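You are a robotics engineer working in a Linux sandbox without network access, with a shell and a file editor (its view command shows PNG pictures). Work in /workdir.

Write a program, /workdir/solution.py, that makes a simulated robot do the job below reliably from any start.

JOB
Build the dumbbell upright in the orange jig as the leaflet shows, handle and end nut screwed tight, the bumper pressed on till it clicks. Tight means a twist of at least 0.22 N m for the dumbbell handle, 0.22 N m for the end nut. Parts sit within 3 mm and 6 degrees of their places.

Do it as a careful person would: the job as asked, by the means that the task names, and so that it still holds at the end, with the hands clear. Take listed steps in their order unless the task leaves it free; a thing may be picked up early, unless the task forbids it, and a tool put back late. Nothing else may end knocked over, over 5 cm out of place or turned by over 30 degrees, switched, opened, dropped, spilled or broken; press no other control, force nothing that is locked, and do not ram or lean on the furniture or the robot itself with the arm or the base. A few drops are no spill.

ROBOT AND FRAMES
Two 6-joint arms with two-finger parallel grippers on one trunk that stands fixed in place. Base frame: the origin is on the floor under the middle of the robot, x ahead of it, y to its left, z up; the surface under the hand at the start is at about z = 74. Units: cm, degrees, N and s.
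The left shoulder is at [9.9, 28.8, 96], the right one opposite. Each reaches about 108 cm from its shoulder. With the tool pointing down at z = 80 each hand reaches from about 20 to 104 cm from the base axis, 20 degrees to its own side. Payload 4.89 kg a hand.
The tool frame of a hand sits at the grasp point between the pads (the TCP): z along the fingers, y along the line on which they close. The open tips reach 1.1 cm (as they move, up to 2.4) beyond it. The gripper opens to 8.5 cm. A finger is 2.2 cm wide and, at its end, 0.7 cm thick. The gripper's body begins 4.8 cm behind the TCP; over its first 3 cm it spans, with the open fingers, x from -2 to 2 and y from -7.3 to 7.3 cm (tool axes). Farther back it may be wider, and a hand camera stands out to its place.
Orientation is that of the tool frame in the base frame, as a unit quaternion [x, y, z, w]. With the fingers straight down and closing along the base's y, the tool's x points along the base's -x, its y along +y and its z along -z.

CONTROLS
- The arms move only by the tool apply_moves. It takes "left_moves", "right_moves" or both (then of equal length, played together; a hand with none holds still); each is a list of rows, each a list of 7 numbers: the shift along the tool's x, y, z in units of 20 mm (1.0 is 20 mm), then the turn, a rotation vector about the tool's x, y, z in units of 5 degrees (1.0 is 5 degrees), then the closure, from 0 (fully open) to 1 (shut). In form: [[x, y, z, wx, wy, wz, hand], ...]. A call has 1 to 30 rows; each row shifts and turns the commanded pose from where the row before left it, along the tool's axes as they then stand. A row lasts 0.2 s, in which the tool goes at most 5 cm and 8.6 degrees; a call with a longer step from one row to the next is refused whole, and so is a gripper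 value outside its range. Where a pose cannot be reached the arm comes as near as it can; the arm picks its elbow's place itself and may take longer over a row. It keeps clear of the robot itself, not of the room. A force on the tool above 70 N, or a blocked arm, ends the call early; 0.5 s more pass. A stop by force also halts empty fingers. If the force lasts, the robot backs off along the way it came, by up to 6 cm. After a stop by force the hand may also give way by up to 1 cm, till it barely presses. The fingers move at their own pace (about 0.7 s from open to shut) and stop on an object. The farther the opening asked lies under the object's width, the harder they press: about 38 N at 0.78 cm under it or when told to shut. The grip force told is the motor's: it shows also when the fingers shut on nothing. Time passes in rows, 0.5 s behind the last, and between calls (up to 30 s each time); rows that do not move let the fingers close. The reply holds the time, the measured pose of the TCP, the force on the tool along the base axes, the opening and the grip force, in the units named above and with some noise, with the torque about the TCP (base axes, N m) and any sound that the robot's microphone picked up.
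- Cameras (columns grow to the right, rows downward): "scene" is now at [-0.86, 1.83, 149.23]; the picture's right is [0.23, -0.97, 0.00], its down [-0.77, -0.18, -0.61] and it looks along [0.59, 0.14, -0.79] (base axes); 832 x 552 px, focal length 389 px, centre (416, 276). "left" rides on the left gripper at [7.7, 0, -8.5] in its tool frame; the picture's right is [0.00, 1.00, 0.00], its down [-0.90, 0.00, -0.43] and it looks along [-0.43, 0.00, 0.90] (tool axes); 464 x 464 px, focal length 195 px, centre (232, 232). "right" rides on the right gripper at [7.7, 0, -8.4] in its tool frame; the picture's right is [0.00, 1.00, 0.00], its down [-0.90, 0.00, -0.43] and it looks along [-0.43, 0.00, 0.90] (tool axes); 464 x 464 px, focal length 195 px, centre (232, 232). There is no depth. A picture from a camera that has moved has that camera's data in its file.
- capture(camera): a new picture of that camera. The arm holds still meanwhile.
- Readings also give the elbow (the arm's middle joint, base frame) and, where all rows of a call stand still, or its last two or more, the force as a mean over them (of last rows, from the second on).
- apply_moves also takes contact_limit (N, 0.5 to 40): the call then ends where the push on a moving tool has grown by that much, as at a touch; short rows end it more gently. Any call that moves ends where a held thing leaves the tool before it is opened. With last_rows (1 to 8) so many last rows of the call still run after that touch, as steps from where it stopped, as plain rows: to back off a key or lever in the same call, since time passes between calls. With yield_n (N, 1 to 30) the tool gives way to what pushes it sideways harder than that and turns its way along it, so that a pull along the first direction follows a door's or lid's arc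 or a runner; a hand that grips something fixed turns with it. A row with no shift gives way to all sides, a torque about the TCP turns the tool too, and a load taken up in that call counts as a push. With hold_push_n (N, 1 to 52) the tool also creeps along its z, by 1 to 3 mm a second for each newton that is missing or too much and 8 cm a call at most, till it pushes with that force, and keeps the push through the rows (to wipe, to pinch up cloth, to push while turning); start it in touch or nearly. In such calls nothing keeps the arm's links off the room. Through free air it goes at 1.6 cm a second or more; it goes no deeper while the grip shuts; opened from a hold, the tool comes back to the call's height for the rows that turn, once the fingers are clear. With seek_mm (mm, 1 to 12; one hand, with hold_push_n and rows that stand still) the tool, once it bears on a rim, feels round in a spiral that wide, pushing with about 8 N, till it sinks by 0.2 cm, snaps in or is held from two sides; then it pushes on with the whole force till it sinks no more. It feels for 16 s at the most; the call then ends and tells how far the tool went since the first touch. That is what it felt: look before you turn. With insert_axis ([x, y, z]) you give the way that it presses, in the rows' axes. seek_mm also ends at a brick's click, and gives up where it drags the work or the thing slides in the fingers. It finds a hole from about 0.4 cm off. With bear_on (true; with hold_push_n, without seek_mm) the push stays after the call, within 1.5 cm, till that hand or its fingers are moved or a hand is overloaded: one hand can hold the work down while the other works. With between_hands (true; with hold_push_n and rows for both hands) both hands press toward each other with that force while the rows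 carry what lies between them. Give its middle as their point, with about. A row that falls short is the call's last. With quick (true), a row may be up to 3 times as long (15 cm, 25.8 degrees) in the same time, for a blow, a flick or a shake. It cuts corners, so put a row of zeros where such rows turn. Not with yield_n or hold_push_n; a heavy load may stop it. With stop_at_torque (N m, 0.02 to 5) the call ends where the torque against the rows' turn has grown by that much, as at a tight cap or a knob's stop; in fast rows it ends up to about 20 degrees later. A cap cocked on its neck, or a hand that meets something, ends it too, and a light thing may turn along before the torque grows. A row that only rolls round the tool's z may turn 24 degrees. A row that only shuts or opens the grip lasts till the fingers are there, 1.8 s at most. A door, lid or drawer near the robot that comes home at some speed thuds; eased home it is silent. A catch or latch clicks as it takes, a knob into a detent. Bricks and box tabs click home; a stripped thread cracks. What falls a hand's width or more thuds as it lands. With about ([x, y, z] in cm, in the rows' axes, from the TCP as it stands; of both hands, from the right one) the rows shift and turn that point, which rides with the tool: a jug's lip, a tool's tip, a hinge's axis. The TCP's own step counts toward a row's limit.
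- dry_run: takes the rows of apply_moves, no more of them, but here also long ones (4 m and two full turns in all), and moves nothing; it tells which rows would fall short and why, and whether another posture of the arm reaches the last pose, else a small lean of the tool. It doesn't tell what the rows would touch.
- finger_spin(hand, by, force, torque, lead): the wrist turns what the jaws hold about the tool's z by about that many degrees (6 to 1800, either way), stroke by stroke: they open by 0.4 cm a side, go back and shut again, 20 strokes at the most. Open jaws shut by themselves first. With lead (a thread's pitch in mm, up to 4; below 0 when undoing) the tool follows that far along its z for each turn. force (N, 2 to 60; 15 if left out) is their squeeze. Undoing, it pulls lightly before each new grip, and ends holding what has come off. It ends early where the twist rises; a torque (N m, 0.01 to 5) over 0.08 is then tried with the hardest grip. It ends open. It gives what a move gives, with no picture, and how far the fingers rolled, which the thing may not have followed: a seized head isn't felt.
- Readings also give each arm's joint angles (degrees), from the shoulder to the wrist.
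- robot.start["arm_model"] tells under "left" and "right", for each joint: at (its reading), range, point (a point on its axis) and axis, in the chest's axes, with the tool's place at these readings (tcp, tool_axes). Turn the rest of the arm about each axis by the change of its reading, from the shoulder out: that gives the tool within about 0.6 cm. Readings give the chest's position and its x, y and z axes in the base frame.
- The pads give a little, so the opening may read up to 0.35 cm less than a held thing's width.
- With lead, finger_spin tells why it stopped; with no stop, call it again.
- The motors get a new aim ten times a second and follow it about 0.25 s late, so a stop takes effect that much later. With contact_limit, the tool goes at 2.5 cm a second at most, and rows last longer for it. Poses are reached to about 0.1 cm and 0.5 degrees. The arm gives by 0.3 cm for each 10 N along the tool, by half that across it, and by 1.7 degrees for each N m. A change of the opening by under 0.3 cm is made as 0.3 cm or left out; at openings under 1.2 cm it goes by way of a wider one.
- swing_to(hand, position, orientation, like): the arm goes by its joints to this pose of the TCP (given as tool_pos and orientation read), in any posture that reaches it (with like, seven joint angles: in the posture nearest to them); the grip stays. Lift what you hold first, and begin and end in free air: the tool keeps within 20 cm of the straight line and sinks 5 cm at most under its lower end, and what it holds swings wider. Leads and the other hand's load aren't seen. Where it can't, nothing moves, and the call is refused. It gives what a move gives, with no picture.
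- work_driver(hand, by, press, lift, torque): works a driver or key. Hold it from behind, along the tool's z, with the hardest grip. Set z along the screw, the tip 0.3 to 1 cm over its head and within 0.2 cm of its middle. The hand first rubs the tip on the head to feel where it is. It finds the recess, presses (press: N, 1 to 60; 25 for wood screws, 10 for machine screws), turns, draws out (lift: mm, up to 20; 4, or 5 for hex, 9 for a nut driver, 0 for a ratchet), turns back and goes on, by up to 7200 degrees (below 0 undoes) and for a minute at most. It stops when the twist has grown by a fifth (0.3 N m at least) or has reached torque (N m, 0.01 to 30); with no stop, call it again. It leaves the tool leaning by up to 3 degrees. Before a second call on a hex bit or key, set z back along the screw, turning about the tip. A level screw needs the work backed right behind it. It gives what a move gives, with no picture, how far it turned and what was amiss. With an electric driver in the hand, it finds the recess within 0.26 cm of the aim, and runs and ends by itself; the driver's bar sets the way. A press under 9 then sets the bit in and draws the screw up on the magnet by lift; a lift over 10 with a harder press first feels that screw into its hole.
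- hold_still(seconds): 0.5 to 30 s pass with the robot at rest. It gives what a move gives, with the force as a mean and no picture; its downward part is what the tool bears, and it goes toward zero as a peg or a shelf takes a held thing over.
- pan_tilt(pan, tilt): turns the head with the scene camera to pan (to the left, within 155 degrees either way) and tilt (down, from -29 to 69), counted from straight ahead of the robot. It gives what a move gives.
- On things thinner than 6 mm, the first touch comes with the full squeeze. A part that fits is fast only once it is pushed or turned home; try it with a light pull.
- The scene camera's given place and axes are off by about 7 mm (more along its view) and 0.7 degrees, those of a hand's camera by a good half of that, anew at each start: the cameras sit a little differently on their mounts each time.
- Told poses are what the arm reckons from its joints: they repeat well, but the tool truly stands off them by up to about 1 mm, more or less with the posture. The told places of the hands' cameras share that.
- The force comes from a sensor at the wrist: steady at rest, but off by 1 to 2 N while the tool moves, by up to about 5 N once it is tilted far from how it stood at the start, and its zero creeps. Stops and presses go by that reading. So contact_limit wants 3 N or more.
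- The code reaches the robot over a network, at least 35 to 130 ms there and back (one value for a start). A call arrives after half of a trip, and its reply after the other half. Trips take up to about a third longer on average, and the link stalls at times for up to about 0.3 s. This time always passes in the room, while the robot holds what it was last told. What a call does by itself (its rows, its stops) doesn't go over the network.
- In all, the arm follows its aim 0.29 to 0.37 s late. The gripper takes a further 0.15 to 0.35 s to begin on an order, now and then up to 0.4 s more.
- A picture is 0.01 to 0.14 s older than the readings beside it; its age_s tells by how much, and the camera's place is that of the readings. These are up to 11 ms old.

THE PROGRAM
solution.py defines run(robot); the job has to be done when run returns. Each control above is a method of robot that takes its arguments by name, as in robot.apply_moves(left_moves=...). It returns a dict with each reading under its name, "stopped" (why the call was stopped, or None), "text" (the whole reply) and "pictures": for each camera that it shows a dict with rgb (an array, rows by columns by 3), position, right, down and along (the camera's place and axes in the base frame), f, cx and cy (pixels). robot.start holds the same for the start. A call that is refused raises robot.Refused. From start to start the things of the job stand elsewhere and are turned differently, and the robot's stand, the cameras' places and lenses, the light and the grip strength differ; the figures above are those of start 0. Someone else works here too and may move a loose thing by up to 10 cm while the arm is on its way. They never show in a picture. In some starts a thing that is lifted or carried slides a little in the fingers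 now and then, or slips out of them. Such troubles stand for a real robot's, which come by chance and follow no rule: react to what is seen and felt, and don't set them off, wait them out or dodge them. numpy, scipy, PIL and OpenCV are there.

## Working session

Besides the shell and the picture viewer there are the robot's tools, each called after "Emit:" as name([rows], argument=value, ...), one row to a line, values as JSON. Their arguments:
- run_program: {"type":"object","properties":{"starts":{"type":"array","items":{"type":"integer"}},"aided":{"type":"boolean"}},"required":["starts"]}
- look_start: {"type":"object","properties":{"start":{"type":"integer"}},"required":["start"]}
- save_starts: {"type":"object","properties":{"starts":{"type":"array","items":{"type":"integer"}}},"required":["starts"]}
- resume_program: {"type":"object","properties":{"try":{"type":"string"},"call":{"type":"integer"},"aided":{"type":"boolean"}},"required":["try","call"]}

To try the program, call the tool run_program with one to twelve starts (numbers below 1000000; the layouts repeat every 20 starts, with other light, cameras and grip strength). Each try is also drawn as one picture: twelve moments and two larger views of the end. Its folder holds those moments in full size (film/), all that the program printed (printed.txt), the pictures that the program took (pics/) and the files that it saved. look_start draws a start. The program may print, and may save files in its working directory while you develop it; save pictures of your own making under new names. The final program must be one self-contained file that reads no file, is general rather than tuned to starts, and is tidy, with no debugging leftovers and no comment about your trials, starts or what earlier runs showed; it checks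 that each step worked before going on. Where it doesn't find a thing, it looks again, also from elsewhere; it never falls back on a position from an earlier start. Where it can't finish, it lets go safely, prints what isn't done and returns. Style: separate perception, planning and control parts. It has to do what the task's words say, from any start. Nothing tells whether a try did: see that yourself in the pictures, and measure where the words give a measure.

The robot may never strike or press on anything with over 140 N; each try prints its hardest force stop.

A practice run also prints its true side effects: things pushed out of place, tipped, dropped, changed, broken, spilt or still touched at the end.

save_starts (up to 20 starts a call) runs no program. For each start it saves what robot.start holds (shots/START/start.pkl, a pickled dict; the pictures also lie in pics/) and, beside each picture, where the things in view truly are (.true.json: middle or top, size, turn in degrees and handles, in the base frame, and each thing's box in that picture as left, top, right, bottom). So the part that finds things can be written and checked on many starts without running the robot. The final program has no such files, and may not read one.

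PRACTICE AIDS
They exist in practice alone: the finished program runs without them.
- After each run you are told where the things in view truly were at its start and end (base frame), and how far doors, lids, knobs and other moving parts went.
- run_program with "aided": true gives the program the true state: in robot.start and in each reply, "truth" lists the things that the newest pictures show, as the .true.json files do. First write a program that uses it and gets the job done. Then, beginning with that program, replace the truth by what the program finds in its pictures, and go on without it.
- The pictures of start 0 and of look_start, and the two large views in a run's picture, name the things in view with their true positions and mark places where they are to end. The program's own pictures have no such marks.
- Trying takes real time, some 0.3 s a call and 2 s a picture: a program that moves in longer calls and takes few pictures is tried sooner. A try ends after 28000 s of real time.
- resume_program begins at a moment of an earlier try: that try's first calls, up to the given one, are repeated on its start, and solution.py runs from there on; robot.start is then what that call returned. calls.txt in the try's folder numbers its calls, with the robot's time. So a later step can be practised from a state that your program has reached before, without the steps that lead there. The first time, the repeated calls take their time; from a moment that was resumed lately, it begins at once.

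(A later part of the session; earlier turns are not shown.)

View /tmp/green_check.png

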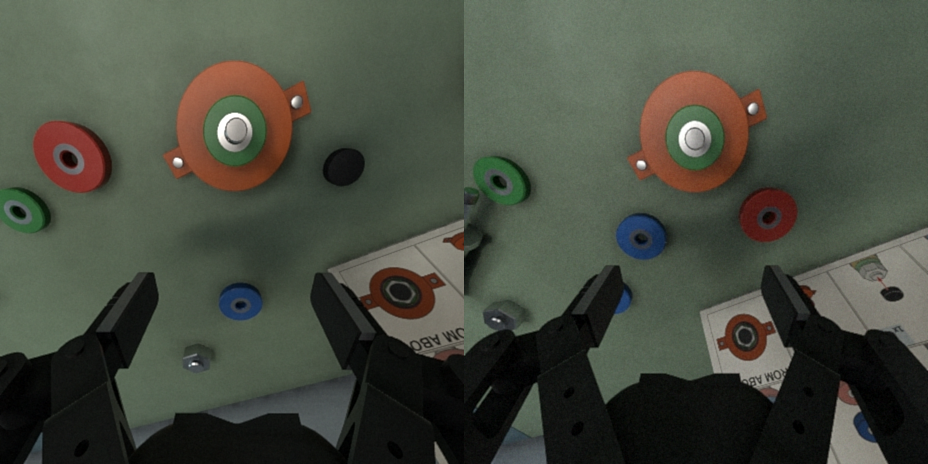

